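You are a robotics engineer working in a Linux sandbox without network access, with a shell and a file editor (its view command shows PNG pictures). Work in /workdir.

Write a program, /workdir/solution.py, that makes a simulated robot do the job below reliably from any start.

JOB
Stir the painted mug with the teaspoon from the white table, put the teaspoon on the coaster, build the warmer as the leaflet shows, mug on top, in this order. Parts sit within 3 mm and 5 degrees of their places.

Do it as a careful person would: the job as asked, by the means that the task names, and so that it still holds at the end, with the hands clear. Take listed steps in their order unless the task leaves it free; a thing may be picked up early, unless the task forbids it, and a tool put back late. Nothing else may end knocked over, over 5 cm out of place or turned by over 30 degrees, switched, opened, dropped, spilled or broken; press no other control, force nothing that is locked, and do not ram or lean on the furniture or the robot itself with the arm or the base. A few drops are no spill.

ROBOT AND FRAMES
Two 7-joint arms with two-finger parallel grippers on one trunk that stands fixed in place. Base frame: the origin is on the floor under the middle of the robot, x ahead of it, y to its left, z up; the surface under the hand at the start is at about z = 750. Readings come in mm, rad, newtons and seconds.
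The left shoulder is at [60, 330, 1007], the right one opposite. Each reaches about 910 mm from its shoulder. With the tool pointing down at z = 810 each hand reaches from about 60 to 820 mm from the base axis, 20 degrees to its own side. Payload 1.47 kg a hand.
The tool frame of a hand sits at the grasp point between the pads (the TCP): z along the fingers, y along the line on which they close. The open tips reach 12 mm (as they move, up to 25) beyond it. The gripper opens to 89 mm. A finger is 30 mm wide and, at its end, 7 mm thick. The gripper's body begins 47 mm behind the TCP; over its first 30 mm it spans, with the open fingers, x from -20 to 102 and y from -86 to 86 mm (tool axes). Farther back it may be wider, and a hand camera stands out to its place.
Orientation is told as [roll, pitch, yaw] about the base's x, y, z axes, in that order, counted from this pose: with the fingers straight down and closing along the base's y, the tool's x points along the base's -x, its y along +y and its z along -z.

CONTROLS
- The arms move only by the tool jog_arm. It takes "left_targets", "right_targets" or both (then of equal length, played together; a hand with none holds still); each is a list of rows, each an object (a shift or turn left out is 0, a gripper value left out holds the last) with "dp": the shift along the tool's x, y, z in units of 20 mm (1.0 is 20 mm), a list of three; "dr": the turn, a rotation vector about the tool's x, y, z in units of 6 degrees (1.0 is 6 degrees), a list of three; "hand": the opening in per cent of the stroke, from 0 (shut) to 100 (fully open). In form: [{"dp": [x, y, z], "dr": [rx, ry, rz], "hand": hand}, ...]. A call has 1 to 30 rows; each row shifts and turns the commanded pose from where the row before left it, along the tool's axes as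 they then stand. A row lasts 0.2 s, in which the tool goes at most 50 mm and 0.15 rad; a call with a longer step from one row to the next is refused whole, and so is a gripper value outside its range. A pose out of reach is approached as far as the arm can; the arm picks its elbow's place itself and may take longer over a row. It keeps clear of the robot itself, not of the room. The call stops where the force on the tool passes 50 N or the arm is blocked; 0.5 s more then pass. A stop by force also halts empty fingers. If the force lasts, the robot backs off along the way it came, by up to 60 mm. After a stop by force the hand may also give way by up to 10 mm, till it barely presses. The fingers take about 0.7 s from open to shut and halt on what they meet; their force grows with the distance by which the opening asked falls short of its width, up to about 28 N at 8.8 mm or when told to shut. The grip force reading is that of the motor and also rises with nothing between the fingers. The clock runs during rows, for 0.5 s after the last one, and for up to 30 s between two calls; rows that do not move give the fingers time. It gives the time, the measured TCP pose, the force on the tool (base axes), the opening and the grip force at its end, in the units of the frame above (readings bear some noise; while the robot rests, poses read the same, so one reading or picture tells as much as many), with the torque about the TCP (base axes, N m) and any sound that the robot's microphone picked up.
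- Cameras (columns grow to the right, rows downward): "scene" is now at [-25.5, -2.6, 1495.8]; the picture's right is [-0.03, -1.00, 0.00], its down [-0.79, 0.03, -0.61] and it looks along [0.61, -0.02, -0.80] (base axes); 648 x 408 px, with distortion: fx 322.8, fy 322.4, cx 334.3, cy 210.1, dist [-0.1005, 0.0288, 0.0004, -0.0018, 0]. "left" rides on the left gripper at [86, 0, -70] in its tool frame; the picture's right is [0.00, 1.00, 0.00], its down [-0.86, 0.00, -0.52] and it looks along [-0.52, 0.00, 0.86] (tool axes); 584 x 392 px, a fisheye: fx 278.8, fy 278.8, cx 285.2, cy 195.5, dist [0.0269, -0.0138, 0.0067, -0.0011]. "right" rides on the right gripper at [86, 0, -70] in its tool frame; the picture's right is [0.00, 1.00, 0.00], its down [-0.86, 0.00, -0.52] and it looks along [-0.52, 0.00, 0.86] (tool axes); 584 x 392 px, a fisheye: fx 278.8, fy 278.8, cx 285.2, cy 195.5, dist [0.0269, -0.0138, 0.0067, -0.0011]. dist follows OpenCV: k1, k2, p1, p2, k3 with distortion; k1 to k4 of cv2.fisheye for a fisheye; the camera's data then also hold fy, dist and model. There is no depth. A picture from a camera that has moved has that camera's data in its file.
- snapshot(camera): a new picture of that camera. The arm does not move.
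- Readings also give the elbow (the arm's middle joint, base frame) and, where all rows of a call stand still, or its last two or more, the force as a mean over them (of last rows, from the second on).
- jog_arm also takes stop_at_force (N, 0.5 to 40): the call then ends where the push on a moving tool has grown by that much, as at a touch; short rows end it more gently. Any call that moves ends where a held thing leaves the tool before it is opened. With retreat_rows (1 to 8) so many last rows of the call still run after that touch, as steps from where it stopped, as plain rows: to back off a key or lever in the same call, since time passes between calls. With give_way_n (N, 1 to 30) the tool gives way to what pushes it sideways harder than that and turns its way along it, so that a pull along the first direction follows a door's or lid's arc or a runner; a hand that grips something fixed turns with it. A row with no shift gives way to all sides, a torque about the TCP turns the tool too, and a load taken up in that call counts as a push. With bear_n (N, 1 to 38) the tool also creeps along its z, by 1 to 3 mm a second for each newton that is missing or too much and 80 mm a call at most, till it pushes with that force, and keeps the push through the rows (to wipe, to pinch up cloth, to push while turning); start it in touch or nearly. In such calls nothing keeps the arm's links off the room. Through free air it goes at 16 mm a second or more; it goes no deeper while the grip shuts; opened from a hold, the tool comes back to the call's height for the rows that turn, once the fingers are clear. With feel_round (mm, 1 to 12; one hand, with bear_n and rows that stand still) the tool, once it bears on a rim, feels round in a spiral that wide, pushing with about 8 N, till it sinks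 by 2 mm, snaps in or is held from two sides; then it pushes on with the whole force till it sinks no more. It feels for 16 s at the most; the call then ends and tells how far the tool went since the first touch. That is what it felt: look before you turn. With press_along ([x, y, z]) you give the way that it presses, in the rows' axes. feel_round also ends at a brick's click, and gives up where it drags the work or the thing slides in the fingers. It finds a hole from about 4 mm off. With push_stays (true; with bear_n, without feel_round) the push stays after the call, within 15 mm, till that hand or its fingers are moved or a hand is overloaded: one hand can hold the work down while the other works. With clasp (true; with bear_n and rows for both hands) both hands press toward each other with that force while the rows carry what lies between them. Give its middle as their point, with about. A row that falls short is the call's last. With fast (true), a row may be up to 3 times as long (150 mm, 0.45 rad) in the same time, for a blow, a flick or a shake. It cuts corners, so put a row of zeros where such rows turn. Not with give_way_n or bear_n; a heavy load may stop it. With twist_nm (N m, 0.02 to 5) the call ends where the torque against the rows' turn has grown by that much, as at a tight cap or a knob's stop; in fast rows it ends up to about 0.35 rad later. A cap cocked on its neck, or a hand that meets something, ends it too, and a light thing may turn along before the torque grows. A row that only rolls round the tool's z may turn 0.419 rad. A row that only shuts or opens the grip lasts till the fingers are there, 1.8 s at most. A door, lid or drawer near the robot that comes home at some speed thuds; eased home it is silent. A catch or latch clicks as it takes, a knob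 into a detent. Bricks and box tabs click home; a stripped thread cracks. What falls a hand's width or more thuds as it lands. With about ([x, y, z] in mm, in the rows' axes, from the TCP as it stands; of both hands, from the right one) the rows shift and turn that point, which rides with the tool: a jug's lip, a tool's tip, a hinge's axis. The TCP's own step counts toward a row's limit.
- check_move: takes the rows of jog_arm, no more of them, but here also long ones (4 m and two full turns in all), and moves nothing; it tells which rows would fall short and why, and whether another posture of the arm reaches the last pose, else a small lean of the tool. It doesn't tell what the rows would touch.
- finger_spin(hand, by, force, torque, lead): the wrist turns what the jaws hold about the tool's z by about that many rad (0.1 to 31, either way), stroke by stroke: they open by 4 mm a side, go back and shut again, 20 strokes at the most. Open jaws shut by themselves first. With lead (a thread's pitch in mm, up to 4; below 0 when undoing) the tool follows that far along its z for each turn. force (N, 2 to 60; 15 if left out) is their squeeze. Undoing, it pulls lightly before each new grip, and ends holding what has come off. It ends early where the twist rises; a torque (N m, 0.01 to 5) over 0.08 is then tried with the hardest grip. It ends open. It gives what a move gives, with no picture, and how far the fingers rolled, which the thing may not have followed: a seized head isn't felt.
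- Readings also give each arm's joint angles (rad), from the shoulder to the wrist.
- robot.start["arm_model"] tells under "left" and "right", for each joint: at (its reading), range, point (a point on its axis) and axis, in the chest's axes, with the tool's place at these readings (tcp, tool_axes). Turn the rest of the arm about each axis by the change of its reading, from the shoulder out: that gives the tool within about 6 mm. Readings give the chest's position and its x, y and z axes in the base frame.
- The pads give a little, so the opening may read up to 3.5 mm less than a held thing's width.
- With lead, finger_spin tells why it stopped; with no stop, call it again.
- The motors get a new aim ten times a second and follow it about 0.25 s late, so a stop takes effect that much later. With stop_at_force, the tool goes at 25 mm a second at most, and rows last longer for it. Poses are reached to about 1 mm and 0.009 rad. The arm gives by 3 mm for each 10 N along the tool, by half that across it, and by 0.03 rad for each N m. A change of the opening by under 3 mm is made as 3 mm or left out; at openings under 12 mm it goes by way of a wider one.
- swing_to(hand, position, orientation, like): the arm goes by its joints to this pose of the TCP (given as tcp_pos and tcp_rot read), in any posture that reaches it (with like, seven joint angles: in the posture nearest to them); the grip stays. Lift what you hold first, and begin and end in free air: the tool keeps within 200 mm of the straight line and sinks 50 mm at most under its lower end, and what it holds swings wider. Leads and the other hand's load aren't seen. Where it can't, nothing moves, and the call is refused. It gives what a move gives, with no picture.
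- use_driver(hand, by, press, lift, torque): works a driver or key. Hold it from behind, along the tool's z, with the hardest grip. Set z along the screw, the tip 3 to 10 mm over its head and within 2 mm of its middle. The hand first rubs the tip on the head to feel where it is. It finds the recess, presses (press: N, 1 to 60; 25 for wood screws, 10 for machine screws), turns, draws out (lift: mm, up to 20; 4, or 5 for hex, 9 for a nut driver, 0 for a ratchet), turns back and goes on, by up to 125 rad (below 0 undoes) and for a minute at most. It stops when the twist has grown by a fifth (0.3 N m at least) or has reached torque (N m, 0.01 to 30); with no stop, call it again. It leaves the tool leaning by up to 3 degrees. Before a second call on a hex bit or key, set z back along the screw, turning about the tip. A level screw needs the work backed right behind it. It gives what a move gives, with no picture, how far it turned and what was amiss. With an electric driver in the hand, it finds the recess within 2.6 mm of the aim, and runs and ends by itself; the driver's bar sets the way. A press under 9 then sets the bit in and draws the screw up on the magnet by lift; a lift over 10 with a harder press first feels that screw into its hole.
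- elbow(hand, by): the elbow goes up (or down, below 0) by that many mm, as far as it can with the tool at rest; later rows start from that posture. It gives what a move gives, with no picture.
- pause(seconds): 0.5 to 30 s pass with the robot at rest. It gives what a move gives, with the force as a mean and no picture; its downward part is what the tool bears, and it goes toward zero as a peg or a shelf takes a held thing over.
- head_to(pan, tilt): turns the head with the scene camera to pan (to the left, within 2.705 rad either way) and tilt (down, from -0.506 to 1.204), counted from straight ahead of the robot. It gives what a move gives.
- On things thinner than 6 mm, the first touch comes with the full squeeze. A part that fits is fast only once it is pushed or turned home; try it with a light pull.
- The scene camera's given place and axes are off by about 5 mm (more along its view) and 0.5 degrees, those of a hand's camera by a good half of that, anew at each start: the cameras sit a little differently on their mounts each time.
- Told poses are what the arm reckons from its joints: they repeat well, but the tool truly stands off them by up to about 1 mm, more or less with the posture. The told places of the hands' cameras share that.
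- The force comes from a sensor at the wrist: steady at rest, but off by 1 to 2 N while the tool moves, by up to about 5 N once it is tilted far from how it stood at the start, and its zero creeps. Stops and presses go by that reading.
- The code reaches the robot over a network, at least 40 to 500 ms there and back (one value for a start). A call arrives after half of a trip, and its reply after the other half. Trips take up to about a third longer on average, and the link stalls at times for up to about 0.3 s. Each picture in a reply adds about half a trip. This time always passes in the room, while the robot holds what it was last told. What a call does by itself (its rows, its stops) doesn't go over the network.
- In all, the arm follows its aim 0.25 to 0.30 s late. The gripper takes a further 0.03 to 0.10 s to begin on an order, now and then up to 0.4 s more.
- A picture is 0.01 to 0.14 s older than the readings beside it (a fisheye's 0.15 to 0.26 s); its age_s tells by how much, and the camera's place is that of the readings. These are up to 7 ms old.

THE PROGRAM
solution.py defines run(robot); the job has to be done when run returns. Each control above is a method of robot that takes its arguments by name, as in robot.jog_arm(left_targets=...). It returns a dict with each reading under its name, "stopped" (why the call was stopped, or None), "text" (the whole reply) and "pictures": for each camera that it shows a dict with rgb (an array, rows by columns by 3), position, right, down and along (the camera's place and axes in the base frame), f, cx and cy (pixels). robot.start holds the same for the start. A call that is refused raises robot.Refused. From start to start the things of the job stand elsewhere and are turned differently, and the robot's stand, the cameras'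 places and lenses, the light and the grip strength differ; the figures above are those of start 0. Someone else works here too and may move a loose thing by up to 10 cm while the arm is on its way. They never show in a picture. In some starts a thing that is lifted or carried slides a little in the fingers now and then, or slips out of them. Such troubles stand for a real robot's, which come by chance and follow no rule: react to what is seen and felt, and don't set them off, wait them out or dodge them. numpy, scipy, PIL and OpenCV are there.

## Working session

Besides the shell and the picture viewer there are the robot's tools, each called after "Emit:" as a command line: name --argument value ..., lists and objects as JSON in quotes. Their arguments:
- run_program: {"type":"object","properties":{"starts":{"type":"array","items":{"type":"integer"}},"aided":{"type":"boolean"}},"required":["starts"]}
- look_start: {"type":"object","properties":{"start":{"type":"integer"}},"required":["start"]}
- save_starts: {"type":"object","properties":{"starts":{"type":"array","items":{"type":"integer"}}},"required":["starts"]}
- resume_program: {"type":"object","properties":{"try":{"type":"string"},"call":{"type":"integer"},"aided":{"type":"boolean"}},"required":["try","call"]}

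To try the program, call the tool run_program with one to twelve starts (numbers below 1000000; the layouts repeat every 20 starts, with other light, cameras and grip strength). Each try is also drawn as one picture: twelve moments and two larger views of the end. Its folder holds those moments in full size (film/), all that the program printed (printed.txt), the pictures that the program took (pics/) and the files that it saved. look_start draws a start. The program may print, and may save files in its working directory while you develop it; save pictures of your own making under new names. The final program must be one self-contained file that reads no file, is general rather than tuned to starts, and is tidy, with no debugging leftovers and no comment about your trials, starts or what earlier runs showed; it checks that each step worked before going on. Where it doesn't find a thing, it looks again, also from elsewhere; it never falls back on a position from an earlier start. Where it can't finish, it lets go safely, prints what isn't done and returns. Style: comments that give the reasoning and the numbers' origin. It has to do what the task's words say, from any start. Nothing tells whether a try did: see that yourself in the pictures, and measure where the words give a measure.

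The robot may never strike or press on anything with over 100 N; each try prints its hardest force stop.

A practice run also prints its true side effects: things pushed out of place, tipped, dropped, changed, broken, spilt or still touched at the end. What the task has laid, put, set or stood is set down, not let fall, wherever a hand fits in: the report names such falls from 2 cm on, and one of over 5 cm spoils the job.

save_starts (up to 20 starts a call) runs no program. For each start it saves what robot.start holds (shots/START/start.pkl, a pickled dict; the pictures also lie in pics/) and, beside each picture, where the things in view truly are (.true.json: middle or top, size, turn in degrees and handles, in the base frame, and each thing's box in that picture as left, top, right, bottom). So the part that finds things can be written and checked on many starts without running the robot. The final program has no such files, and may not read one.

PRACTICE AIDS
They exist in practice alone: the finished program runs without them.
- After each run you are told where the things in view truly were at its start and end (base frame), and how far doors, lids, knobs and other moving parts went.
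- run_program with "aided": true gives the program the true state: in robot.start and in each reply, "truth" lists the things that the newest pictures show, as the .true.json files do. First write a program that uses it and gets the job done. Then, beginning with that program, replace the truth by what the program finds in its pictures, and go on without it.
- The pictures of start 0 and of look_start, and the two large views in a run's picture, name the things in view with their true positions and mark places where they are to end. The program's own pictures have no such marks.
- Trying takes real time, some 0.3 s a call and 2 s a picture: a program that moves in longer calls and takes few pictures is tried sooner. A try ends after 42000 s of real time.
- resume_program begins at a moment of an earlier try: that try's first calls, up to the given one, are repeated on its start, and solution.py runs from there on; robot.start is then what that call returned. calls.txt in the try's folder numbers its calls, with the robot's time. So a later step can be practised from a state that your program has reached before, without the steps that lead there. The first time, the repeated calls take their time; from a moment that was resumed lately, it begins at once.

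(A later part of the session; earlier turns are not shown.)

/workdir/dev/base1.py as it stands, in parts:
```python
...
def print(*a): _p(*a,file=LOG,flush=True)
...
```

```bash
cd /workdir && cat src/4_arm.py src/5_plan.py
```

```text
# ---------------------------------------------------------------------- arms

STROKE = 89.0
CAMERA_AT = np.array([86.0, 0.0, -70.0])
CAMERA_ALONG = np.array([-0.516, 0.0, 0.856])
FINGERS_DOWN = np.diag([-1.0, 1.0, -1.0])   # the tool's axes at roll = pitch = yaw = 0


def tip_reach(opening):
    """How far the tips stand beyond the TCP (felt against the table)."""
    return np.interp(opening, [0, 25, 40, 60, 81, 89], [25, 25.2, 24.4, 21.7, 15.5, 12.7])


def finger_points(opening):
    half, tip = opening / 2, tip_reach(opening)
    one = np.vstack([shell((-15, 15), (half, half + 7), (tip - 15, tip), 10),
                     shell((-16, 16), (half, half + 14), (tip - 50, tip - 15), 16)])
    return np.vstack([one, one * (1, -1, 1)])


def body_points(opening):
    """The rest of the hand, as measured in the other hand's pictures."""
    knuckle = np.linspace((0, opening / 2 + 18, tip_reach(opening) - 48),
                          (0, 53 + 0.36 * opening, -38 - 0.36 * opening), 4)
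    return np.vstack([knuckle, knuckle * (1, -1, 1),
                      shell((-21, 21), (-50, 50), (-62, -47), 15),
                      shell((-34, 34), (-50, 50), (-150, -85), 25),
                      shell((-56, -56), (-25, 25), (-118, -72), 25),      # the box on its back
                      shell((78, 108), (-13, 13), (-92, -62), 30),        # the camera
                      shell((-36, 36), (-36, 36), (-280, -180), 36)])


def over(value, easy, limit):
    """A cost that is 0 up to `easy`, 1 at `limit`, and prohibitive past it."""
    part = np.maximum((value - easy) / (limit - easy), 0)
    return part ** 2 + PROHIBITIVE * (part > 1) * part


PROHIBITIVE = 100.0


class Arm:
    """One arm. Rows count from the commanded pose, so that is kept here."""

    def __init__(self, robot, side):
        self.robot, self.side = robot, side
        self.reply = robot.start
        self.command = self.pose
        self.opening = STROKE
        self.load = None
        self.mount = Thing('camera', np.eye(4))     # the camera's error on its mount
        self.out = 1 if side == 'left' else -1
        self.shoulder = np.array([60.0, 330.0 * self.out, 1007.0])
        # Far enough to the side for the other arm to have the whole table.
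        self.rest = shift(330, 640 * self.out, 1080) @ aim(20 * self.out, 0)

    def read(self, name):
        return np.array(self.reply[f'{self.side}_{name}'], float)

    @property
    def pose(self):
        axes = Rotation.from_euler('xyz', self.read('tcp_rot')).as_matrix() @ FINGERS_DOWN
        return frame(self.read('tcp_pos'), axes)

    def posture(self, poses):
        """The wrist's place and a cost for each pose, with the elbow up.

        From arm_model: upper arm 297.7, forearm 351.2 with its axis 12.7 deg
        below that line; the wrist is 247 behind the TCP and 76 off the tool's
        axis. Costly are a stretched or folded arm, the last joint's stop (175
        deg) and a straight wrist, near which joints 5 and 7 wind up."""
        along = poses[:, :3, 2]
        flange = poses[:, :3, 3] - 247 * along - self.shoulder
        forearm = unit(flange * (1, 1, 0))
        for _ in range(6):
            outward = unit(forearm - dot(forearm, along)[:, None] * along)
            wrist = flange - 76 * outward
            span = norm(wrist, axis=1)
            level = unit(wrist * (1, 1, 0))
            bend = np.arccos(np.clip((span ** 2 + 351.2 ** 2 - 297.7 ** 2) / (2 * 351.2 * span), -1, 1))
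            slope = (np.arcsin(wrist[:, 2] / span) - bend - np.radians(12.7))[:, None]
            forearm = np.cos(slope) * level + np.sin(slope) * Z
        joint5 = angle(np.cross(forearm, along), np.cross(Z, level))
        joint6 = angle(forearm, along)
        joint7 = angle(outward, poses[:, :3, 0])
        cost = (3 * over(span, 570, 640) + 3 * over(-span, -330, -240) + 3 * over(joint5, 70, 125)
                + 3 * over(-joint6, -35, -15) + over(joint6, 135, 160) + 3 * over(joint7, 135, 167))
        return wrist + self.shoulder, cost

    def rows(self, poses):
        rows, last = [], self.command
        for pose in poses:
            step = inv(last) @ pose
            rows.append({'dp': (step[:3, 3] / 20).tolist(),
                         'dr': (Rotation.from_matrix(step[:3, :3]).as_rotvec(degrees=True) / 6).tolist()})
            last = pose
        return rows

    def can_follow(self, poses):
        every = max(3, len(poses) // 25 + 1)
        rows = self.rows(poses[::-every][::-1])
        return 'fall short' not in self.robot.check_move(**{f'{self.side}_targets': rows})['text']

    def follow(self, poses, opening=None, touch=None):
        """Go through the poses; with `touch`, only until the force has grown by
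        that much. Tells whether it ended at such a touch."""
        options = {} if touch is None else {'stop_at_force': touch}
        for first in range(0, len(poses), 30):
            part = poses[first:first + 30]
            rows = self.rows(part)
            if opening is not None and first == 0:
                rows[0]['hand'] = 100 * opening / STROKE
                self.opening = opening
            self.reply = self.robot.jog_arm(**{f'{self.side}_targets': rows}, **options)
            if self.reply['stopped']:
                # The command now lies on the way, as far along as the tool got.
                way = [p for a, b in zip([self.command] + part, part) for p in [a] + line(a, b, 0.2, 0.2)]
                now = self.pose
                self.command = way[np.argmin(norm((np.array(way) - now) * (50, 50, 50, 1), axis=(1, 2)))]
                if gap(self.command, now)[0] > 3:
                    self.command = now
                self.check_load()
                if touch is None:
                    raise Trouble(f'the {self.side} arm was stopped')
                return True
            self.command = part[-1]
            distance, turned = gap(self.command, self.pose)
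            if distance > 5 or turned > 3:
                self.command = self.pose
                raise Trouble(f'the {self.side} arm fell short')
            self.check_load()
        return False

    def move(self, pose, step=40.0, opening=None, touch=None, wait=0):
        return self.follow(line(self.command, pose, step) + [pose] * wait, opening, touch)

    def rise(self, height, **how):
        return self.move(raised(self.command, height), **how)

    def set_opening(self, opening):
        self.follow([self.command], opening)

    def swing(self, pose):
        """Go by the joints, into the elbow-up posture that `posture` reckons with."""
        towards = -self.out * np.radians(bearing(pose[:3, 3] - self.shoulder))
        angles = Rotation.from_matrix(pose[:3, :3] @ FINGERS_DOWN).as_euler('xyz')
        try:
            self.reply = self.robot.swing_to(hand=self.side, position=pose[:3, 3].tolist(),
                                             orientation=angles.tolist(), like=[towards, 0, 0, 1.9, 0, 1.2, 0])
        except self.robot.Refused as refusal:
            raise Trouble(f'the {self.side} arm finds no way') from refusal
        self.command = pose if gap(pose, self.pose)[0] < 3 else self.pose
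        self.check_load()

    def check_load(self):
        """Shut jaws that have closed further have lost what they held."""
        if self.load is not None and self.read('width') < GRIPS[self.load.kind].least:
            thing, self.load = self.load, None
            thing.ride_on(None)
            raise Trouble(f'the {thing.kind} slipped out of the fingers')

    def look(self):
        return View(self.robot.snapshot(camera=self.side)['pictures'][self.side], self)


# ------------------------------------------------------------------ planning

class Grip:
    """How a kind of thing is held: the opening to come with, the opening to ask
    for, and the range in which the opening reads if the thing is held."""

    def __init__(self, wide, shut, least, most):
        self.wide, self.shut, self.least, self.most = wide, shut, least, most


GRIPS = {
    'teaspoon': Grip(28, 0, 1.0, 13),
    'tea light': Grip(52, 31, 34, 41),      # half the full squeeze, for its thin cup
    'leg': Grip(25, 0, 9, 15),
    'grate': Grip(18, 0, 1.2, 6),
    'mug': Grip(STROKE, 0, 72, 85),
}
HEADINGS = range(0, 360, 15)


def pinch(x, y, floor, heading, tilt, width):
    """A grip on something low: the tips' lowest corner stays at `floor`, and the
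    part of the pads that reaches deepest comes over (x, y)."""
    tip = tip_reach(width)
    tool = aim(heading, tilt)
    pad = carry(tool, (-np.clip(tilt / 2.5, -11, 11), 0, tip - 3))
    lowest = carry(tool, [(-15, 0, tip), (15, 0, tip)])[:, 2].min()
    return shift(x - pad[0], y - pad[1], floor - lowest) @ tool


def grips_for(thing):
    """Ways to hold a thing: (the tool's pose in the thing's frame, a cost).
    Leaning the hand adds up to 150 mm of reach, but upright is preferred."""
    leans = [(tilt, (tilt / 40) ** 2) for tilt in (0, 12, 24, 36, 48)]
    if thing.kind == 'teaspoon':
        # By the handle's edges, so far back that the fingers stay over the mug's
        # rim. With the bowl on the camera's side (heading 0) it stays in view.
        return ([(pinch(-42, 0, 1, 0, tilt, 8), abs(tilt - 35) / 30) for tilt in (15, 25, 35, 45)]
                + [(pinch(-42, 0, 1, 180, tilt, 8), 2 + tilt / 15) for tilt in (-15, -8, 0)])
    if thing.kind == 'tea light':
        # By its upper half, as the pocket swallows all but 2 mm of it.
        return [(pinch(0, 0, 7, heading, tilt, 38), cost) for heading in HEADINGS for tilt, cost in leans]
    if thing.kind == 'grate':
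        return [(pinch(0, y, PLATE + 1.5, heading, tilt, 3), cost)
                for y in (53.5, -53.5) for heading in (0, 180) for tilt, cost in leans]
    if thing.kind == 'mug':
        # Across the body, above the drink's weight, and clear of the handle.
        return [(shift(z=MUG_RIM - 22) @ aim(heading, tilt), cost + abs(wrap(heading)) / 180)
                for heading in HEADINGS if abs(abs(wrap(heading)) - 90) >= 45 for tilt, cost in leans[:4]]
    return [(shift(z=47) @ aim(heading, tilt) @ shift(z=-8), cost) for heading in HEADINGS for tilt, cost in leans]


class Room:
    """What the hands have to keep clear of, and the moves that do so."""

    def __init__(self, things):
        self.things = things
        self.clutter = None

    def clearance(self, poses, points, skip=()):
        spots = carry(poses, points)
        nearest = np.full(spots.shape[:-1], 200.0) if self.clutter is None else self.clutter.distance(spots)
        for thing in self.things:
            if thing.local is not None and thing not in skip and not isinstance(thing.parent, Arm):
                nearest = np.minimum(nearest, thing.distance(spots))
        return nearest.min(-1)

    def cost(self, arm, poses, opening, skip):
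        """How awkward it is to come down to each pose from above."""
        wrists, cost = arm.posture(poses)
        cost = np.maximum(cost, arm.posture(raised(poses, 90))[1])
        able = cost < PROHIBITIVE
        if able.any():
            poses, body = poses[able], body_points(opening)
            joints = np.array([frame(wrist) for wrist in wrists[able]])
            bulk = np.minimum.reduce([self.clearance(poses, body, skip),
                                      self.clearance(joints, [(0, 0, 0)]) - 60,
                                      carry(poses, body)[..., 2].min(1) - TABLE])
            fingers = self.clearance(poses, finger_points(opening), skip)
            cost[able] += 6 * over(-bulk, -28, -3) + 6 * over(-fingers, -10, -0.5)
        return cost

    def goal_costs(self, arm, thing, grips, goal):
        """The cost of each grip (rows) with each of the goal's poses (columns)."""
        poses, extra = goal.poses()
        tools = (poses[None] @ grips[:, None]).reshape(-1, 4, 4)
        _, first, same = np.unique(tools.reshape(-1, 16).round(2) + 0.0, axis=0,
                                   return_index=True, return_inverse=True)
        cost = self.cost(arm, tools[first], GRIPS[thing.kind].wide, [thing] + goal.near_hand)[same.ravel()]
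        room = self.clearance(poses, thing.skin(), [thing] + goal.near_load)
        return cost.reshape(len(grips), -1) + extra + np.clip(1 - room / 25, 0, 2) ** 2

    def plan(self, arms, thing, goals):
        """The best (cost, arm, grip) to take a thing and bring it to all goals."""
        grips, liking = map(np.array, zip(*grips_for(thing)))
        plans = []
        for arm in arms:
            cost = liking + self.cost(arm, thing.pose @ grips, GRIPS[thing.kind].wide, [thing])
            for goal in goals:
                cost += self.goal_costs(arm, thing, grips, goal).min(1)
            plans.append((cost.min(), arm, grips[cost.argmin()]))
        return min(plans, key=lambda plan: plan[0])

    def travel(self, arm, end):
        """Rise just as far as needed, cross over and come down to `end`."""
        start = arm.command
        full = arm.load is not None and arm.load.kind == 'mug'
        step, spin = (12, 4) if full else (40, 7.5) if arm.load is None else (25, 7)
        points = np.vstack([finger_points(arm.read('width')), body_points(arm.read('width'))])
        if arm.load is not None:
            points = np.vstack([points, carry(arm.load.local, arm.load.skin())])

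        def at_least(pose, height):
            return raised(pose, max(0, height - carry(pose, points)[:, 2].min()))

        def crossing(via, long_ways, height):
            stops = [at_least(pose, height) for pose in [start] + via + [end]]
            return [stops[0]] + [pose for a, b, long_way in zip(stops, stops[1:], long_ways)
                                 for pose in line(a, b, step, spin, long_way)]

        # Either way round, straight or by way of an easy pose in front of the shoulder.
        outward = unit((start[:3, 3] + end[:3, 3] - 2 * arm.shoulder) * (1, 1, 0))
        middle = frame(arm.shoulder * (1, 1, 0) + 540 * outward + Z * max(start[2, 3], end[2, 3]))
        easy = middle @ (turn(Z, bearing(outward) - heading_of(start)) @ frame(axes=start[:3, :3]) if full
                         else aim(bearing(outward), 0))
        routes = []
        for via, long_ways in [([], [False]), ([], [True])] + [
                ([easy], ways) for ways in itertools.product([False, True], repeat=2)]:
            for height in np.arange(TABLE + 25, TABLE + 300, 15):
                across = crossing(via, long_ways, height)
                if self.clearance(np.array(across), points).min() > 18:
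                    break
            way = line(start, across[0], step) + across[1:] + line(across[-1], end, step)
            routes.append((arm.posture(np.array(way))[1].max() + len(way) / 30, way))
            if routes[-1][0] < 3:
                break
        for _, way in sorted(routes, key=lambda route: route[0])[:3]:
            if arm.can_follow(way):
                arm.follow(way + [end])
                return
        if full:
            raise Trouble('no level way for the mug')
        # swing_to may sink by 50 mm and swings wide, so it is done high up.
        arm.move(at_least(start, TABLE + 260), step)
        arm.swing(at_least(end, TABLE + 260))
        arm.move(end, step, wait=1)


class Goal:
    """Where a thing may be brought: poses in the frame of a support. The hand
    and its load are meant to come near the things named for them."""

    def __init__(self, support, seats, near_hand=(), near_load=(), extra=0.0):
        self.support, self.seats, self.extra = support, np.array(seats), np.array(extra)
        self.near_hand, self.near_load = list(near_hand), list(near_hand) + list(near_load) + [support]

    def poses(self):
        return self.support.pose @ self.seats, self.extra
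```

```bash
cd /workdir && cat dev/job_aided.py dev/cam.py dev/mont.py dev/plantest.py
```

```text
import pickle, json, traceback
np.set_printoptions(precision=1,suppress=True,linewidth=200)
LOG=open('log.txt','w')
def log(*a): print(*a,file=LOG,flush=True)
NAMES={'teaspoon':'teaspoon','mug':'painted mug','coaster':'coaster','base':'warmer base','board':'warmer board','tea light':'tea light','leg':'warmer leg','grate':'warmer grate'}
SHOTS=[]
TAG=['']
class View:
    def __init__(s,pic,arm): pass
def _look(self):
    r=self.robot.snapshot(camera=self.side); v=View(None,self); v.truth=r['truth']
    pic={k:x for k,x in r['pictures'][self.side].items() if k!='rgb'}
    SHOTS.append(dict(side=self.side,tool=self.pose,width=float(self.read('width')),truth=r['truth'],tag=TAG[0],pic=pic,load=self.load and (self.load.kind,self.load.local.copy())))
    return v
Arm.look=_look
_follow=Arm.follow
def follow(self,poses,opening=None,touch=None):
    try: return _follow(self,poses,opening,touch)
    finally:
        extra=[l.split('; the commanded')[0][:160] for l in self.reply['text'].split('\n') if not l.startswith(('left','right','chest','head','time_s'))]
        log('   .',self.reply['time_s'],self.side[0],len(poses),self.pose[:3,3],'F',self.read('contact_force'),'w',self.read('width'),'j',np.degrees(self.read('joint angles'))[3:].round(),*extra)
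Arm.follow=follow
def true_pose(kind,t):
    c=np.array(t['centre']);yaw=t['yaw']+(90 if kind in('grate','board') else 0)
    return frame(c-Z*t['size'][2]/2)@turn(Z,yaw)@shift(-18.5 if kind=='mug' else 0)
class Job:
    def __init__(s,robot):
        s.robot=robot; s.arms=[Arm(robot,'left'),Arm(robot,'right')]
        s.spoon,s.mug,s.coaster,s.base,s.board,s.light,s.grate=T=[Thing(k) for k in('teaspoon','mug','coaster','base','board','tea light','grate')]
        s.legs=[Thing('leg',shift(x,y,BOARD_TOP),s.board) for x,y in RACK_HOLES]
        s.room=Room(T+s.legs); s.T=T
        s.update(robot.start['truth'])
    def update(s,truth):
        for th in s.T:
            for t in truth:
                if t['name']==NAMES[th.kind] and th.parent is None:
                    P=true_pose(th.kind,t)
                    if th is s.light and t['tilt']>5 and s.board.local is not None:
                        q=carry(inv(s.board.pose),t['centre']); d=np.array([-1,0,0.]) if -q[0]-105>-q[1]-60 else np.array([0,-1,0.])
                        P=frame(t['centre'])@turn(np.cross(Z,s.board.pose[:3,:3]@d),t['tilt'])@shift(z=-11)
                    if th.local is not None and gap(P,th.pose)[0]>5: log('MOVED',th.kind,th.place,t['centre'],t['yaw'],t['tilt'],'tag',TAG[0])
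                    th.pose=P
        if s.board.local is None and s.grate.local is not None: s.board.pose=s.grate.pose@shift(-45,0,-16)
    def look(s,arm,tag):
        TAG[0]=tag; v=arm.look(); s.update(v.truth)
        if arm.load is not None:
            th=arm.load; c=[t for t in v.truth if t['name']==NAMES[th.kind]]
            if c:
                mid=carry(th.pose,(18.5 if th.kind=='mug' else 0,0,c[0]['size'][2]/2))
                t=min(c,key=lambda t:norm(t['centre']-mid)); d=t['centre']-mid
                log('SLID' if norm(d)>2.5 else 'held',tag,th.kind,'world',d,'tool',arm.pose[:3,:3].T@d,'tilt',t['tilt'],round(angle(th.pose[:3,2],Z)),'yaw',t['yaw'],round(bearing(th.pose[:3,0])))
                if norm(d)>1.5: th.pose=frame(d)@th.pose
        return v
    def use(s,arm):
        for o in s.arms:
            if o is not arm and gap(o.command,o.rest)[0]>5: s.room.travel(o,o.rest)
    def view_pose(s,point,h,t,d):
        A=aim(h,t); return frame(np.array(point)-carry(A,CAMERA_AT+d*CAMERA_ALONG))@A
    def survey(s):
        for arm in s.arms:
            s.room.travel(arm,arm.rest)
        s.robot.snapshot(camera='scene')
        for arm in s.arms:
            s.use(arm)
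            for p,h,t in (((450,330*arm.out,1080),-25*arm.out,40),((450,0,1080),-20*arm.out,40),((600,150*arm.out,1020),-80*arm.out,25)):
                s.room.travel(arm,shift(*p)@aim(h,t)); s.look(arm,'survey')
    def pick(s,thing,goals):
        for _ in range(4):
            cost,arm,grip=s.room.plan(s.arms,thing,goals); was=thing.pose.copy(); G=was@grip
            log('PLAN',thing.kind,round(cost,1),arm.side,round(heading_of(G)),round(90-angle(G[:3,0],Z)))
            if cost>PROHIBITIVE: raise Trouble('no plan')
            s.use(arm)
            if arm.opening<STROKE: arm.set_opening(STROKE)
            hover=raised(G,70)
            while s.room.clearance(hover[None],np.vstack([finger_points(89),body_points(89)]))[0]<20: hover=raised(hover,10)
            s.room.travel(arm,hover); s.look(arm,'hover '+thing.kind)
            if gap(was,thing.pose)[0]>5: continue
            g=GRIPS[thing.kind]; G=thing.pose@grip
            arm.set_opening(g.wide)
            arm.move(raised(G,45 if thing.kind in('mug','leg') else 22),wait=1); s.look(arm,'near '+thing.kind)
            if gap(was,thing.pose)[0]>5: arm.move(hover); continue
            break
        if thing.kind=='teaspoon':
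            arm.move(raised(G,4),step=5,touch=3); arm.move(raised(G,-4),step=1,touch=3); arm.rise(1)
        elif arm.move(G,step=5,touch=4): log('BUMP')
        arm.set_opening(g.shut)
        thing.ride_on(arm); arm.load=thing; arm.check_load(); s.look(arm,'gripped')
        arm.rise(25,step=5,wait=1); s.look(arm,'lifted')
        return arm
    def best(s,arm,goal):
        th=arm.load; c=s.room.goal_costs(arm,th,inv(th.local)[None],goal)[0]
        G=goal.support.pose@goal.seats[c.argmin()]@inv(th.local)
        log('GOAL',th.kind,round(c.min(),1),round(heading_of(G)),round(90-angle(G[:3,0],Z)))
        return goal.seats[c.argmin()]
    def bring(s,arm,goal,height):
        for _ in range(3):
            seat=s.best(arm,goal); was=goal.support.pose.copy()
            s.room.travel(arm,raised(was@seat@inv(arm.load.local),height)); s.look(arm,'over')
            if gap(was,goal.support.pose)[0]<5: break
        return lambda h:raised(goal.support.pose@seat@inv(arm.load.local),h),seat
    def put(s,thing,goal,depth,stop,force):
        arm=s.pick(thing,[goal]); s.seat(arm,goal,depth,stop,force)
    def seat(s,arm,goal,depth,stop,force):
        thing=arm.load
        at,seat=s.bring(arm,goal,depth+40)
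        for e in ((0,0),(1,0),(-1,0),(0,1),(0,-1),(1,1),(-1,-1),(1,-1),(-1,1)):
            arm.move(shift(*e)@at(depth+5),step=8,wait=1); s.look(arm,'close')
            arm.move(shift(*e)@at(stop),step=1.5,touch=force); left=thing.place[2]-(goal.support.pose@seat)[2,3]
            log('SEAT',thing.kind,e,round(left,1))
            if left<max(stop,0)+3: break
            arm.rise(5)
        arm.load=None; thing.ride_on(goal.support); thing.local=seat
        arm.set_opening(GRIPS[thing.kind].wide); arm.rise(45,step=10); arm.rise(35,opening=STROKE,wait=2); s.look(arm,'placed '+thing.kind)
    def run(s):
        s.survey()
        leans=[(h,l) for h in HEADINGS for l in(-10,0,10)]
        stir=Goal(s.mug,[shift(z=MUG_FLOOR+33)@turn(Z,h)@turn(Y,90+l)@frame(-BOWL) for h,l in leans],extra=[abs(l)/20 for h,l in leans])
        lay=Goal(s.coaster,[turn(Z,h)@shift(-6,0,COASTER_TOP) for h in HEADINGS],[s.coaster])
        arm=s.pick(s.spoon,[stir,lay])
        at,_=s.bring(arm,stir,115)
        log('STIR touch',arm.move(at(0),step=5,touch=2))
        for k in range(10):
            arm.follow([shift(18*np.cos(a),18*np.sin(a))@at(0) for a in np.arange(30)*np.pi/3])
        arm.move(at(0)); arm.move(at(115),step=15,wait=2); s.look(arm,'stirred')
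        s.seat(arm,lay,0,-3,1.5)
        s.put(s.light,Goal(s.base,[shift(z=BASE_FLOOR)@turn(Z,h) for h in HEADINGS],[s.base]),14,8.5,4)
        side=s.room.plan(s.arms,s.legs[0],[Goal(s.base,[shift(z=BASE_FLOOR)@turn(Z,h) for h in HEADINGS],[],[s.light])])[1]
        for leg,(x,y) in zip(sorted(s.legs,key=lambda l:norm(l.place-side.shoulder)),sorted(SOCKETS,key=lambda k:-norm(carry(s.base.pose,(*k,0))-side.shoulder))):
            s.put(leg,Goal(s.base,[shift(x,y,BASE_FLOOR)@turn(Z,h) for h in HEADINGS]),14,-3,8)
        s.put(s.grate,Goal(s.base,[shift(z=BASE_FLOOR+LEG_SHOULDER)@turn(Z,h) for h in(0,90,180,270)],[],s.legs),8,-3,4)
        s.put(s.mug,Goal(s.grate,[shift(z=PLATE)@turn(Z,h) for h in(0,180)],[],s.legs),0,-3,4)
        s.look(s.arms[0],'end')
def run(robot):
    try: Job(robot).run(); log('DONE')
    except Trouble as e:
        log('TROUBLE',e); print('TROUBLE',e)
        for c in('left','right','scene'): log([(t['name'],t['centre'],t['tilt']) for t in robot.snapshot(camera=c)['truth'] if t['name'] in NAMES.values()])
    finally: pickle.dump(SHOTS,open('shots.pkl','wb'))
import numpy as np, cv2, json
class Cam:
        d=json.load(open(path+'.json')); s.d=d
        s.rgb=cv2.imread(path+'.png')[...,::-1].copy()
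        s.p=np.array(d['position']); M=np.array([d['right'],d['down'],d['along']]).T
        u,_,v=np.linalg.svd(M); s.R=u@v
    def proj(s,P):
        d=s.d;q=(np.asarray(P,float)-s.p)@s.R;k=d['dist']
        if d['model']=='fisheye':
            r=np.hypot(q[...,0],q[...,1])+1e-9;t=np.arctan2(r,q[...,2]);t2=t*t
            m=t*(1+t2*(k[0]+t2*(k[1]+t2*(k[2]+t2*k[3]))))/r;x=q[...,0]*m;y=q[...,1]*m
        else:
            a=q[...,0]/q[...,2];b=q[...,1]/q[...,2];r2=a*a+b*b;m=1+r2*(k[0]+r2*(k[1]+r2*k[4]))
            x=a*m+2*k[2]*a*b+k[3]*(r2+2*a*a);y=b*m+k[2]*(r2+2*b*b)+2*k[3]*a*b
        return np.stack([d['f']*x+d['cx'],d['fy']*y+d['cy']],-1)
    def plane(s,o,ex,ey,hx,hy,res):
        a,b=np.meshgrid(np.arange(-hx,hx+1e-6,res),np.arange(-hy,hy+1e-6,res))
        P=np.array(o,float)+a[...,None]*np.array(ex)+b[...,None]*np.array(ey)
        uv=s.proj(P).astype(np.float32)
        return cv2.remap(s.rgb,uv[...,0],uv[...,1],cv2.INTER_CUBIC)
def grid(im,hx,hy,res,step=10):
    im=im.copy();ov=im.copy()
    for a in range(-int(hx//step)*step,hx+1,step):
        x=int(round((a+hx)/res));cv2.line(ov,(x,0),(x,im.shape[0]),(0,255,0),1);cv2.putText(im,str(a),(x+1,10),0,.35,(255,0,0));cv2.putText(ov,str(a),(x+1,10),0,.35,(255,0,0))
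    for a in range(-int(hy//step)*step,hy+1,step):
        y=int(round((a+hy)/res));cv2.line(ov,(0,y),(im.shape[1],y),(0,255,0),1);cv2.putText(im,str(a),(1,y-1),0,.35,(255,0,0));cv2.putText(ov,str(a),(1,y-1),0,.35,(255,0,0))
    return cv2.addWeighted(im,.75,ov,.25,0)
import cv2,numpy as np,sys
# usage: mont.py out cols scale rot files...
out,cols,sc,rot=sys.argv[1],int(sys.argv[2]),float(sys.argv[3]),int(sys.argv[4])
ims=[]
for f in sys.argv[5:]:
    crop=None
    if ':' in f: f,c=f.split(':'); crop=list(map(int,c.split(',')))
    im=cv2.imread(f)
    if crop: im=im[crop[1]:crop[3],crop[0]:crop[2]]
    if rot: im=im[::-1,::-1]
    im=cv2.resize(im,None,fx=sc,fy=sc,interpolation=cv2.INTER_CUBIC if sc>1 else cv2.INTER_AREA)
    cv2.putText(im,f.split('/')[-1][:-4],(3,14),0,.5,(0,255,255),1)
    ims.append(im)
H=max(i.shape[0] for i in ims);W=max(i.shape[1] for i in ims)
ims=[cv2.copyMakeBorder(i,0,H-i.shape[0],0,W-i.shape[1],0) for i in ims]
while len(ims)%cols: ims.append(np.zeros_like(ims[0]))
cv2.imwrite(out,np.vstack([np.hstack(ims[i:i+cols]) for i in range(0,len(ims),cols)]))
import sys,os,json,pickle,time
sys.path.insert(0,'/workdir'); os.chdir('/tmp')
from solution import *
class R: pass
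for n in range(20):
    r=R(); r.start=pickle.load(open(f'/workdir/shots/{n}/start.pkl','rb'))
    r.start['truth']=[t for c in('scene','left','right') for t in json.load(open(f'/workdir/shots/{n}/pics/000_{c}.true.json'))['things']]
    s=Job(r); s.update(r.start['truth']); out=[]; t0=time.time()
    def pl(th,goals):
        cost,arm,grip=s.room.plan(s.arms,th,goals); G=th.pose@grip
        out.append(f"{th.kind[:5]} {cost:.0f}{arm.side[0]} {wrap(heading_of(G)):.0f}/{90-angle(G[:3,0],Z):.0f}")
        g=goals[-1]; c=s.room.goal_costs(arm,th,grip[None],g)[0]; th.parent=g.support; th.local=g.seats[c.argmin()]; return arm
    leans=[(h,l) for h in HEADINGS for l in(-10,0,10)]
    stir=Goal(s.mug,[shift(z=MUG_FLOOR+33)@turn(Z,h)@turn(Y,90+l)@frame(-BOWL) for h,l in leans],extra=[abs(l)/20 for h,l in leans])
    pl(s.spoon,[stir,Goal(s.coaster,[turn(Z,h)@shift(-6,0,COASTER_TOP) for h in HEADINGS],[s.coaster])])
    side=pl(s.light,[Goal(s.base,[shift(z=BASE_FLOOR)@turn(Z,h) for h in HEADINGS],[s.base])])
    for leg,(x,y) in zip(sorted(s.legs,key=lambda l:norm(l.place-side.shoulder)),sorted(SOCKETS,key=lambda k:-norm(carry(s.base.pose,(*k,0))-side.shoulder))):
        pl(leg,[Goal(s.base,[shift(x,y,BASE_FLOOR)@turn(Z,h) for h in HEADINGS])])
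    pl(s.grate,[Goal(s.base,[shift(z=BASE_FLOOR+LEG_SHOULDER)@turn(Z,h) for h in(0,90,180,270)],[],s.legs)])
    pl(s.mug,[Goal(s.grate,[shift(z=PLATE)@turn(Z,h) for h in(0,180)],[],s.legs)])
    print(n,' | '.join(out),f'{time.time()-t0:.0f}s')
```

```bash
cd /workdir && ls runs/009_start3 runs/009_start3/pics | head -150 | tr '\n' ' ' && cat runs/009_start3/pics/010_left.json 2>/dev/null; ls -la --time-style=full-iso runs/009_start3 runs/009_start4 runs/009_start1 | head -50; tail -5 runs/009_start3/calls.txt | cut -c1-200
```

```text
runs/009_start3: calls.txt film film.png log.txt pics printed.txt shots.pkl solution.py  runs/009_start3/pics: 000_left.json 000_left.png 000_right.json 000_right.png 000_scene.json 000_scene.png 007_scene.json 007_scene.png 010_left.json 010_left.png 014_left.json 014_left.png 017_left.json 017_left.png 023_right.json 023_right.png 027_right.json 027_right.png 030_right.json 030_right.png 037_left.json 037_left.png 040_left.json 040_left.png 046_left.json 046_left.png 048_left.json 048_left.png 053_left.json 053_left.png 077_left.json 077_left.png 082_left.json 082_left.png 084_left.json 084_left.png 090_left.json 090_left.png 096_right.json 096_right.png 099_right.json 099_right.png 102_right.json 102_right.png 104_right.json 104_right.png 108_right.json 108_right.png 110_right.json 110_right.png 115_right.json 115_right.png 121_left.json 121_left.png 124_left.json 124_left.png 128_left.json 128_left.png 130_left.json 130_left.png 133_left.json 133_left.png 135_left.json 135_left.png 141_left.json 141_left.png 147_right.json 147_right.png 150_right.json 150_right.png 153_right.json 153_right.png 155_right.json 155_right.png 159_right.json 159_right.png 161_right.json 161_right.png 165_right.json 165_right.png 169_right.json 169_right.png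 175_right.json 175_right.png 181_left.json 181_left.png 184_left.json 184_left.png 187_left.json 187_left.png 189_left.json 189_left.png 197_left.json 197_left.png 199_left.json 199_left.png 204_left.json 204_left.png 207_left.json 207_left.png 211_left.json 211_left.png 214_left.json 214_left.png 216_left.json 216_left.png 219_left.json 219_left.png 221_left.json 221_left.png 227_left.json 227_left.png 230_left.json 230_left.png 233_left.json 233_left.png 236_left.json 236_left.png 238_left.json 238_left.png 242_left.json 242_left.png 244_left.json 244_left.png 249_left.json 249_left.png 255_right.json 255_right.png 258_right.json 258_right.png 261_right.json 261_right.png 263_right.json 263_right.png 266_right.json 266_right.png 268_right.json 268_right.png 274_right.json {"position": [469.0, 321.5, 1188.2], "right": [-0.4203, -0.9074, 0.002], "down": [-0.897, 0.4151, -0.1523], "along": [0.1374, -0.0658, -0.9883], "f": 278.8, "cx": 285.2, "cy": 195.5, "fy": 278.8, "dist": [0.0269, -0.0138, 0.0067, -0.0011], "model": "fisheye", "age_s": 0.182}runs/009_start1:
total 1340
drwxr-xr-x  4 agent agent    4096 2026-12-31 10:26:38.913333975 +0000 .
drwxr-xr-x 15 agent agent    4096 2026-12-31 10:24:28.629329213 +0000 ..
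-rw-r--r--  1 agent agent     714 1970-01-01 00:00:00.000000000 +0000 calls.txt
drwxr-xr-x  2 agent agent    4096 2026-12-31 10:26:38.901333975 +0000 film
-rw-r--r--  1 agent agent 1282927 1970-01-01 00:00:00.000000000 +0000 film.png
-rw-r--r--  1 agent agent    3072 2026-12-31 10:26:07.809332838 +0000 log.txt
drwxr-xr-x  2 agent agent    4096 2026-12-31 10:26:07.801161107 +0000 pics
-rw-r--r--  1 agent agent      34 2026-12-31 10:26:02.929332660 +0000 printed.txt
-rw-r--r--  1 agent agent   23179 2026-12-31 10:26:07.812304947 +0000 shots.pkl
-rw-r--r--  1 agent agent   31427 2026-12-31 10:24:27.002618495 +0000 solution.py

runs/009_start3:
total 1696
drwxr-xr-x  4 agent agent    4096 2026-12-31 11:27:55.865468365 +0000 .
drwxr-xr-x 15 agent agent    4096 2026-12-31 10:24:28.629329213 +0000 ..
-rw-r--r--  1 agent agent    4792 1970-01-01 00:00:00.000000000 +0000 calls.txt
drwxr-xr-x  2 agent agent    4096 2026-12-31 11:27:55.841468364 +0000 film
-rw-r--r--  1 agent agent 1453340 1970-01-01 00:00:00.000000000 +0000 film.png
-rw-r--r--  1 agent agent   15473 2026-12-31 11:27:33.593467551 +0000 log.txt
drwxr-xr-x  2 agent agent    4096 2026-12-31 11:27:33.582914008 +0000 pics
-rw-r--r--  1 agent agent       0 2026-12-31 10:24:29.149343517 +0000 printed.txt
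-rw-r--r--  1 agent agent  206819 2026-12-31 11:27:33.597467551 +0000 shots.pkl
-rw-r--r--  1 agent agent   31427 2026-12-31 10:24:28.634122078 +0000 solution.py

runs/009_start4:
total 1728
drwxr-xr-x  4 agent agent    4096 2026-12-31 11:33:04.713479653 +0000 .
drwxr-xr-x 15 agent agent    4096 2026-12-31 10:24:28.629329213 +0000 ..
-rw-r--r--  1 agent agent    5063 1970-01-01 00:00:00.000000000 +0000 calls.txt
drwxr-xr-x  2 agent agent    4096 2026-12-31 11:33:04.689479652 +0000 film
-rw-r--r--  1 agent agent 1456757 1970-01-01 00:00:00.000000000 +0000 film.png
-rw-r--r--  1 agent agent   18460 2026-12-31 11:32:40.193478757 +0000 log.txt
drwxr-xr-x  2 agent agent    4096 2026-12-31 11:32:40.186965463 +0000 pics
-rw-r--r--  1 agent agent       0 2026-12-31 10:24:18.926697047 +0000 printed.txt
-rw-r--r--  1 agent agent  227316 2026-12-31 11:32:40.201478757 +0000 shots.pkl
-rw-r--r--  1 agent agent   31427 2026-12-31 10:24:18.628881315 +0000 solution.py
235 391.3 s jog_arm
236 392.9 s jog_arm
237 394.1 s jog_arm
238 394.2 s snapshot
239 394.2 s snapshot
```

View /workdir/start0/pics/000_scene.png

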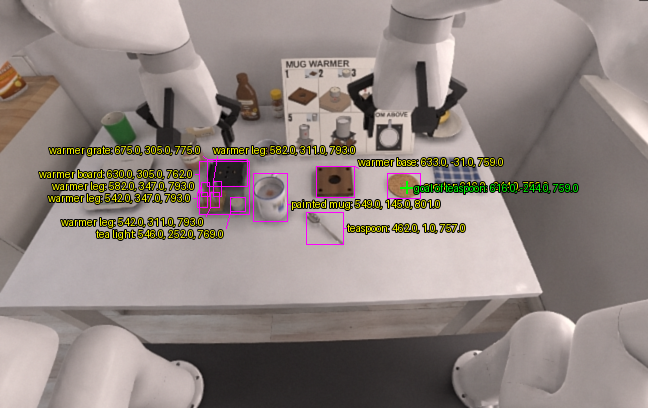

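```bash
cd /workdir && for s in 1 2 3 4 5 6; do ls runs/009_start$s/pics/*.png | head -16 | xargs -n1 basename | tr '\n' ' '; echo; done; P=runs/009_start3/pics; python3 dev/mont.py view/a.png 3 1 0 $P/007_scene.png $P/010_left.png $P/014_left.png $P/017_left.png $P/023_right.png $P/027_right.png $P/030_right.png $P/037_left.png $P/040_left.png
```

```text
000_left.png 000_right.png 000_scene.png 007_scene.png 010_left.png 014_left.png 017_left.png 023_right.png 027_right.png 030_right.png 034_right.png 037_right.png 043_left.png 044_right.png 045_scene.png 
000_left.png 000_right.png 000_scene.png 007_scene.png 010_left.png 014_left.png 017_left.png 023_right.png 027_right.png 030_right.png 039_left.png 040_right.png 041_scene.png 
000_left.png 000_right.png 000_scene.png 007_scene.png 010_left.png 014_left.png 017_left.png 023_right.png 027_right.png 030_right.png 037_left.png 040_left.png 046_left.png 048_left.png 053_left.png 077_left.png 
000_left.png 000_right.png 000_scene.png 007_scene.png 010_left.png 014_left.png 018_left.png 024_right.png 028_right.png 031_right.png 035_right.png 039_right.png 045_right.png 047_right.png 052_right.png 077_right.png 
000_left.png 000_right.png 000_scene.png 007_scene.png 010_left.png 014_left.png 017_left.png 023_right.png 027_right.png 030_right.png 035_right.png 039_right.png 045_right.png 047_right.png 052_right.png 055_left.png 
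000_left.png 000_right.png 000_scene.png 007_scene.png 010_left.png 014_left.png 017_left.png 023_right.png 027_right.png 030_right.png 034_right.png 037_right.png 043_left.png 044_right.png 045_scene.png 
```

View /workdir/view/a.png

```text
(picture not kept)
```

```bash
cd /workdir && python3 - <<'E'
import pickle,glob,os
for s in (3,4):
    sh=pickle.load(open(f'runs/009_start{s}/shots.pkl','rb'))
    fs=[os.path.basename(f)[:-4] for f in sorted(glob.glob(f'runs/009_start{s}/pics/*.png')) if 'scene' not in f and '/000_' not in f]
    print(s,[f"{f}:{x['tag']}" for f,x in zip(fs,sh)])
print(sh[8])
E
P=runs/009_start3/pics; python3 dev/mont.py view/a.png 3 1 0 $P/046_left.png $P/053_left.png $P/077_left.png $P/084_left.png $P/099_right.png $P/104_right.png $P/108_right.png $P/110_right.png $P/115_right.png
```

```text
3 ['010_left:survey', '014_left:survey', '017_left:survey', '023_right:survey', '027_right:survey', '030_right:survey', '037_left:hover teaspoon', '040_left:near teaspoon', '046_left:gripped', '048_left:lifted', '053_left:over', '077_left:stirred', '082_left:over', '084_left:close', '090_left:placed teaspoon', '096_right:hover tea light', '099_right:near tea light', '102_right:gripped', '104_right:lifted', '108_right:over', '110_right:close', '115_right:placed tea light', '121_left:hover leg', '124_left:near leg', '128_left:gripped', '130_left:lifted', '133_left:over', '135_left:close', '141_left:placed leg', '147_right:hover leg', '150_right:near leg', '153_right:gripped', '155_right:lifted', '159_right:over', '161_right:close', '165_right:close', '169_right:close', '175_right:placed leg', '181_left:hover leg', '184_left:near leg', '187_left:gripped', '189_left:lifted', '197_left:over', '199_left:close', '204_left:placed leg', '207_left:hover leg', '211_left:near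 leg', '214_left:gripped', '216_left:lifted', '219_left:over', '221_left:close', '227_left:placed leg', '230_left:hover grate', '233_left:near grate', '236_left:gripped', '238_left:lifted', '242_left:over', '244_left:close', '249_left:placed grate', '255_right:hover mug', '258_right:near mug', '261_right:gripped', '263_right:lifted', '266_right:over', '268_right:close', '274_right:placed mug', '275_left:end']
4 ['010_left:survey', '014_left:survey', '018_left:survey', '024_right:survey', '028_right:survey', '031_right:survey', '035_right:hover teaspoon', '039_right:near teaspoon', '045_right:gripped', '047_right:lifted', '052_right:over', '077_right:stirred', '081_right:over', '083_right:close', '089_right:placed teaspoon', '092_right:hover tea light', '096_right:near tea light', '099_right:gripped', '101_right:lifted', '105_right:over', '107_right:close', '113_right:placed tea light', '116_right:hover leg', '119_right:near leg', '123_right:gripped', '125_right:lifted', '128_right:over', '131_right:close', '135_right:close', '139_right:close', '145_right:placed leg', '148_right:hover leg', '151_right:near leg', '155_right:gripped', '157_right:lifted', '160_right:over', '162_right:close', '167_right:close', '171_right:close', '177_right:placed leg', '182_left:hover leg', '186_left:near leg', '189_left:gripped', '191_left:lifted', '194_left:over', '196_left:close', '201_left:close', '205_left:close', '209_left:close', '214_left:close', '218_left:close', '223_left:placed leg', '229_right:hover leg', '232_right:near leg', '235_right:gripped', '237_right:lifted', '241_right:over', '243_right:close', '248_right:placed leg', '251_right:hover grate', '255_right:near grate', '258_right:gripped', '260_right:lifted', '263_right:over', '265_right:close', '271_right:placed grate', '274_right:hover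 mug', '277_right:near mug', '280_right:gripped', '282_right:lifted', '285_right:over', '288_right:close', '293_right:placed mug', '294_left:end']
{'side': 'right', 'tool': array([[-6.93111235e-01,  7.20829201e-01,  1.44166032e-03,
         4.48700000e+02],
       [ 7.20830643e-01,  6.93109849e-01,  1.38622155e-03,
        -3.02000000e+02],
       [-1.08420217e-19,  1.99999867e-03, -9.99998000e-01,
         7.76000000e+02],
       [ 0.00000000e+00,  0.00000000e+00,  0.00000000e+00,
         1.00000000e+00]]), 'width': 8.3, 'truth': [{'name': 'teaspoon', 'centre': [478.0, -332.0, 757.0], 'size': [140.0, 29.0, 14.0], 'yaw': -47.0, 'tilt': 1, 'foot_top_z': [750.0, 765.0], 'handles': [[464.0, -318.0, 757.0]]}, {'name': 'painted mug', 'centre': [467.0, -100.0, 801.0], 'size': [118.0, 81.0, 103.0], 'yaw': -107.0, 'tilt': 0, 'foot_top_z': [750.0, 853.0], 'handles': [[451.0, -152.0, 816.0]]}, {'name': 'coaster', 'centre': [585.0, -475.0, 753.0], 'size': [100.0, 100.0, 6.0], 'yaw': -77.0, 'tilt': 0, 'foot_top_z': [750.0, 756.0]}, {'name': 'warmer base', 'centre': [639.0, -176.0, 759.0], 'size': [112.0, 112.0, 18.0], 'yaw': -68.0, 'tilt': 0, 'foot_top_z': [750.0, 768.0]}, {'name': 'warmer leg', 'centre': [542.0, 147.0, 793.0], 'size': [12.0, 12.0, 70.0], 'yaw': -90.0, 'tilt': 0, 'foot_top_z': [758.0, 828.0]}, {'name': 'warmer leg', 'centre': [582.0, 147.0, 793.0], 'size': [12.0, 12.0, 70.0], 'yaw': -90.0, 'tilt': 0, 'foot_top_z': [758.0, 828.0]}, {'name': 'warmer leg', 'centre': [542.0, 111.0, 793.0], 'size': [12.0, 12.0, 70.0], 'yaw': -90.0, 'tilt': 0, 'foot_top_z': [758.0, 828.0]}, {'name': 'warmer leg', 'centre': [582.0, 111.0, 793.0], 'size': [12.0, 12.0, 70.0], 'yaw': -90.0, 'tilt': 0, 'foot_top_z': [758.0, 828.0]}, {'name': 'tea light', 'centre': [564.0, 69.0, 769.0], 'size':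 [38.0, 38.0, 22.0], 'yaw': -90.0, 'tilt': 0, 'foot_top_z': [758.0, 780.0]}, {'name': 'warmer grate', 'centre': [675.0, 105.0, 775.0], 'size': [110.0, 110.0, 19.0], 'yaw': -90.0, 'tilt': 0, 'foot_top_z': [766.0, 785.0]}, {'name': 'warmer leaflet', 'centre': [828.0, -281.0, 883.0], 'size': [420.0, 193.0, 265.0], 'yaw': -90.0, 'tilt': 0, 'foot_top_z': [750.0, 1015.0]}, {'name': 'napkin', 'centre': [661.0, -626.0, 752.0], 'corners': [[738.0, -557.0, 752.0], [589.0, -541.0, 751.0], [586.0, -699.0, 760.0], [729.0, -707.0, 752.0]], 'top_z': 761.0, 'own_corners': [[589.0, -541.0, 751.0], [586.0, -553.0, 752.0], [594.0, -550.0, 753.0], [596.0, -549.0, 755.0]], 'lies_open': 0.27}, {'name': 'small dish', 'centre': [775.0, -10.0, 763.0], 'size': [85.0, 85.0, 26.0], 'yaw': -90.0, 'tilt': 0, 'foot_top_z': [750.0, 776.0]}, {'name': 'warmer board', 'centre': [630.0, 105.0, 762.0], 'size': [120.0, 210.0, 24.0], 'yaw': -90.0, 'tilt': 0, 'foot_top_z': [750.0, 774.0]}], 'tag': 'gripped', 'pic': {'position': array([ 389.3, -240.2,  847.3]), 'right': array([0.7209, 0.6931, 0.002 ]), 'down': array([ 0.5922, -0.6173,  0.518 ]), 'along': array([ 0.3602, -0.3721, -0.8554]), 'f': 278.8, 'cx': 285.2, 'cy': 195.5, 'fy': 278.8, 'dist': array([ 0.0269, -0.0138,  0.0067, -0.0011]), 'model': 'fisheye', 'age_s': 0.185}, 'load': ('teaspoon', array([[-9.99997692e-01,  2.14854243e-03,  1.53791674e-19,
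        -4.19330785e+01],
       [ 2.14853813e-03,  9.99995692e-01,  1.99999867e-03,
         2.75000170e-01],
       [ 4.29708199e-06,  1.99999405e-03, -9.99998000e-01,
         2.60006020e+01],
       [ 0.00000000e+00,  0.00000000e+00,  0.00000000e+00,
         1.00000000e+00]]))}
```

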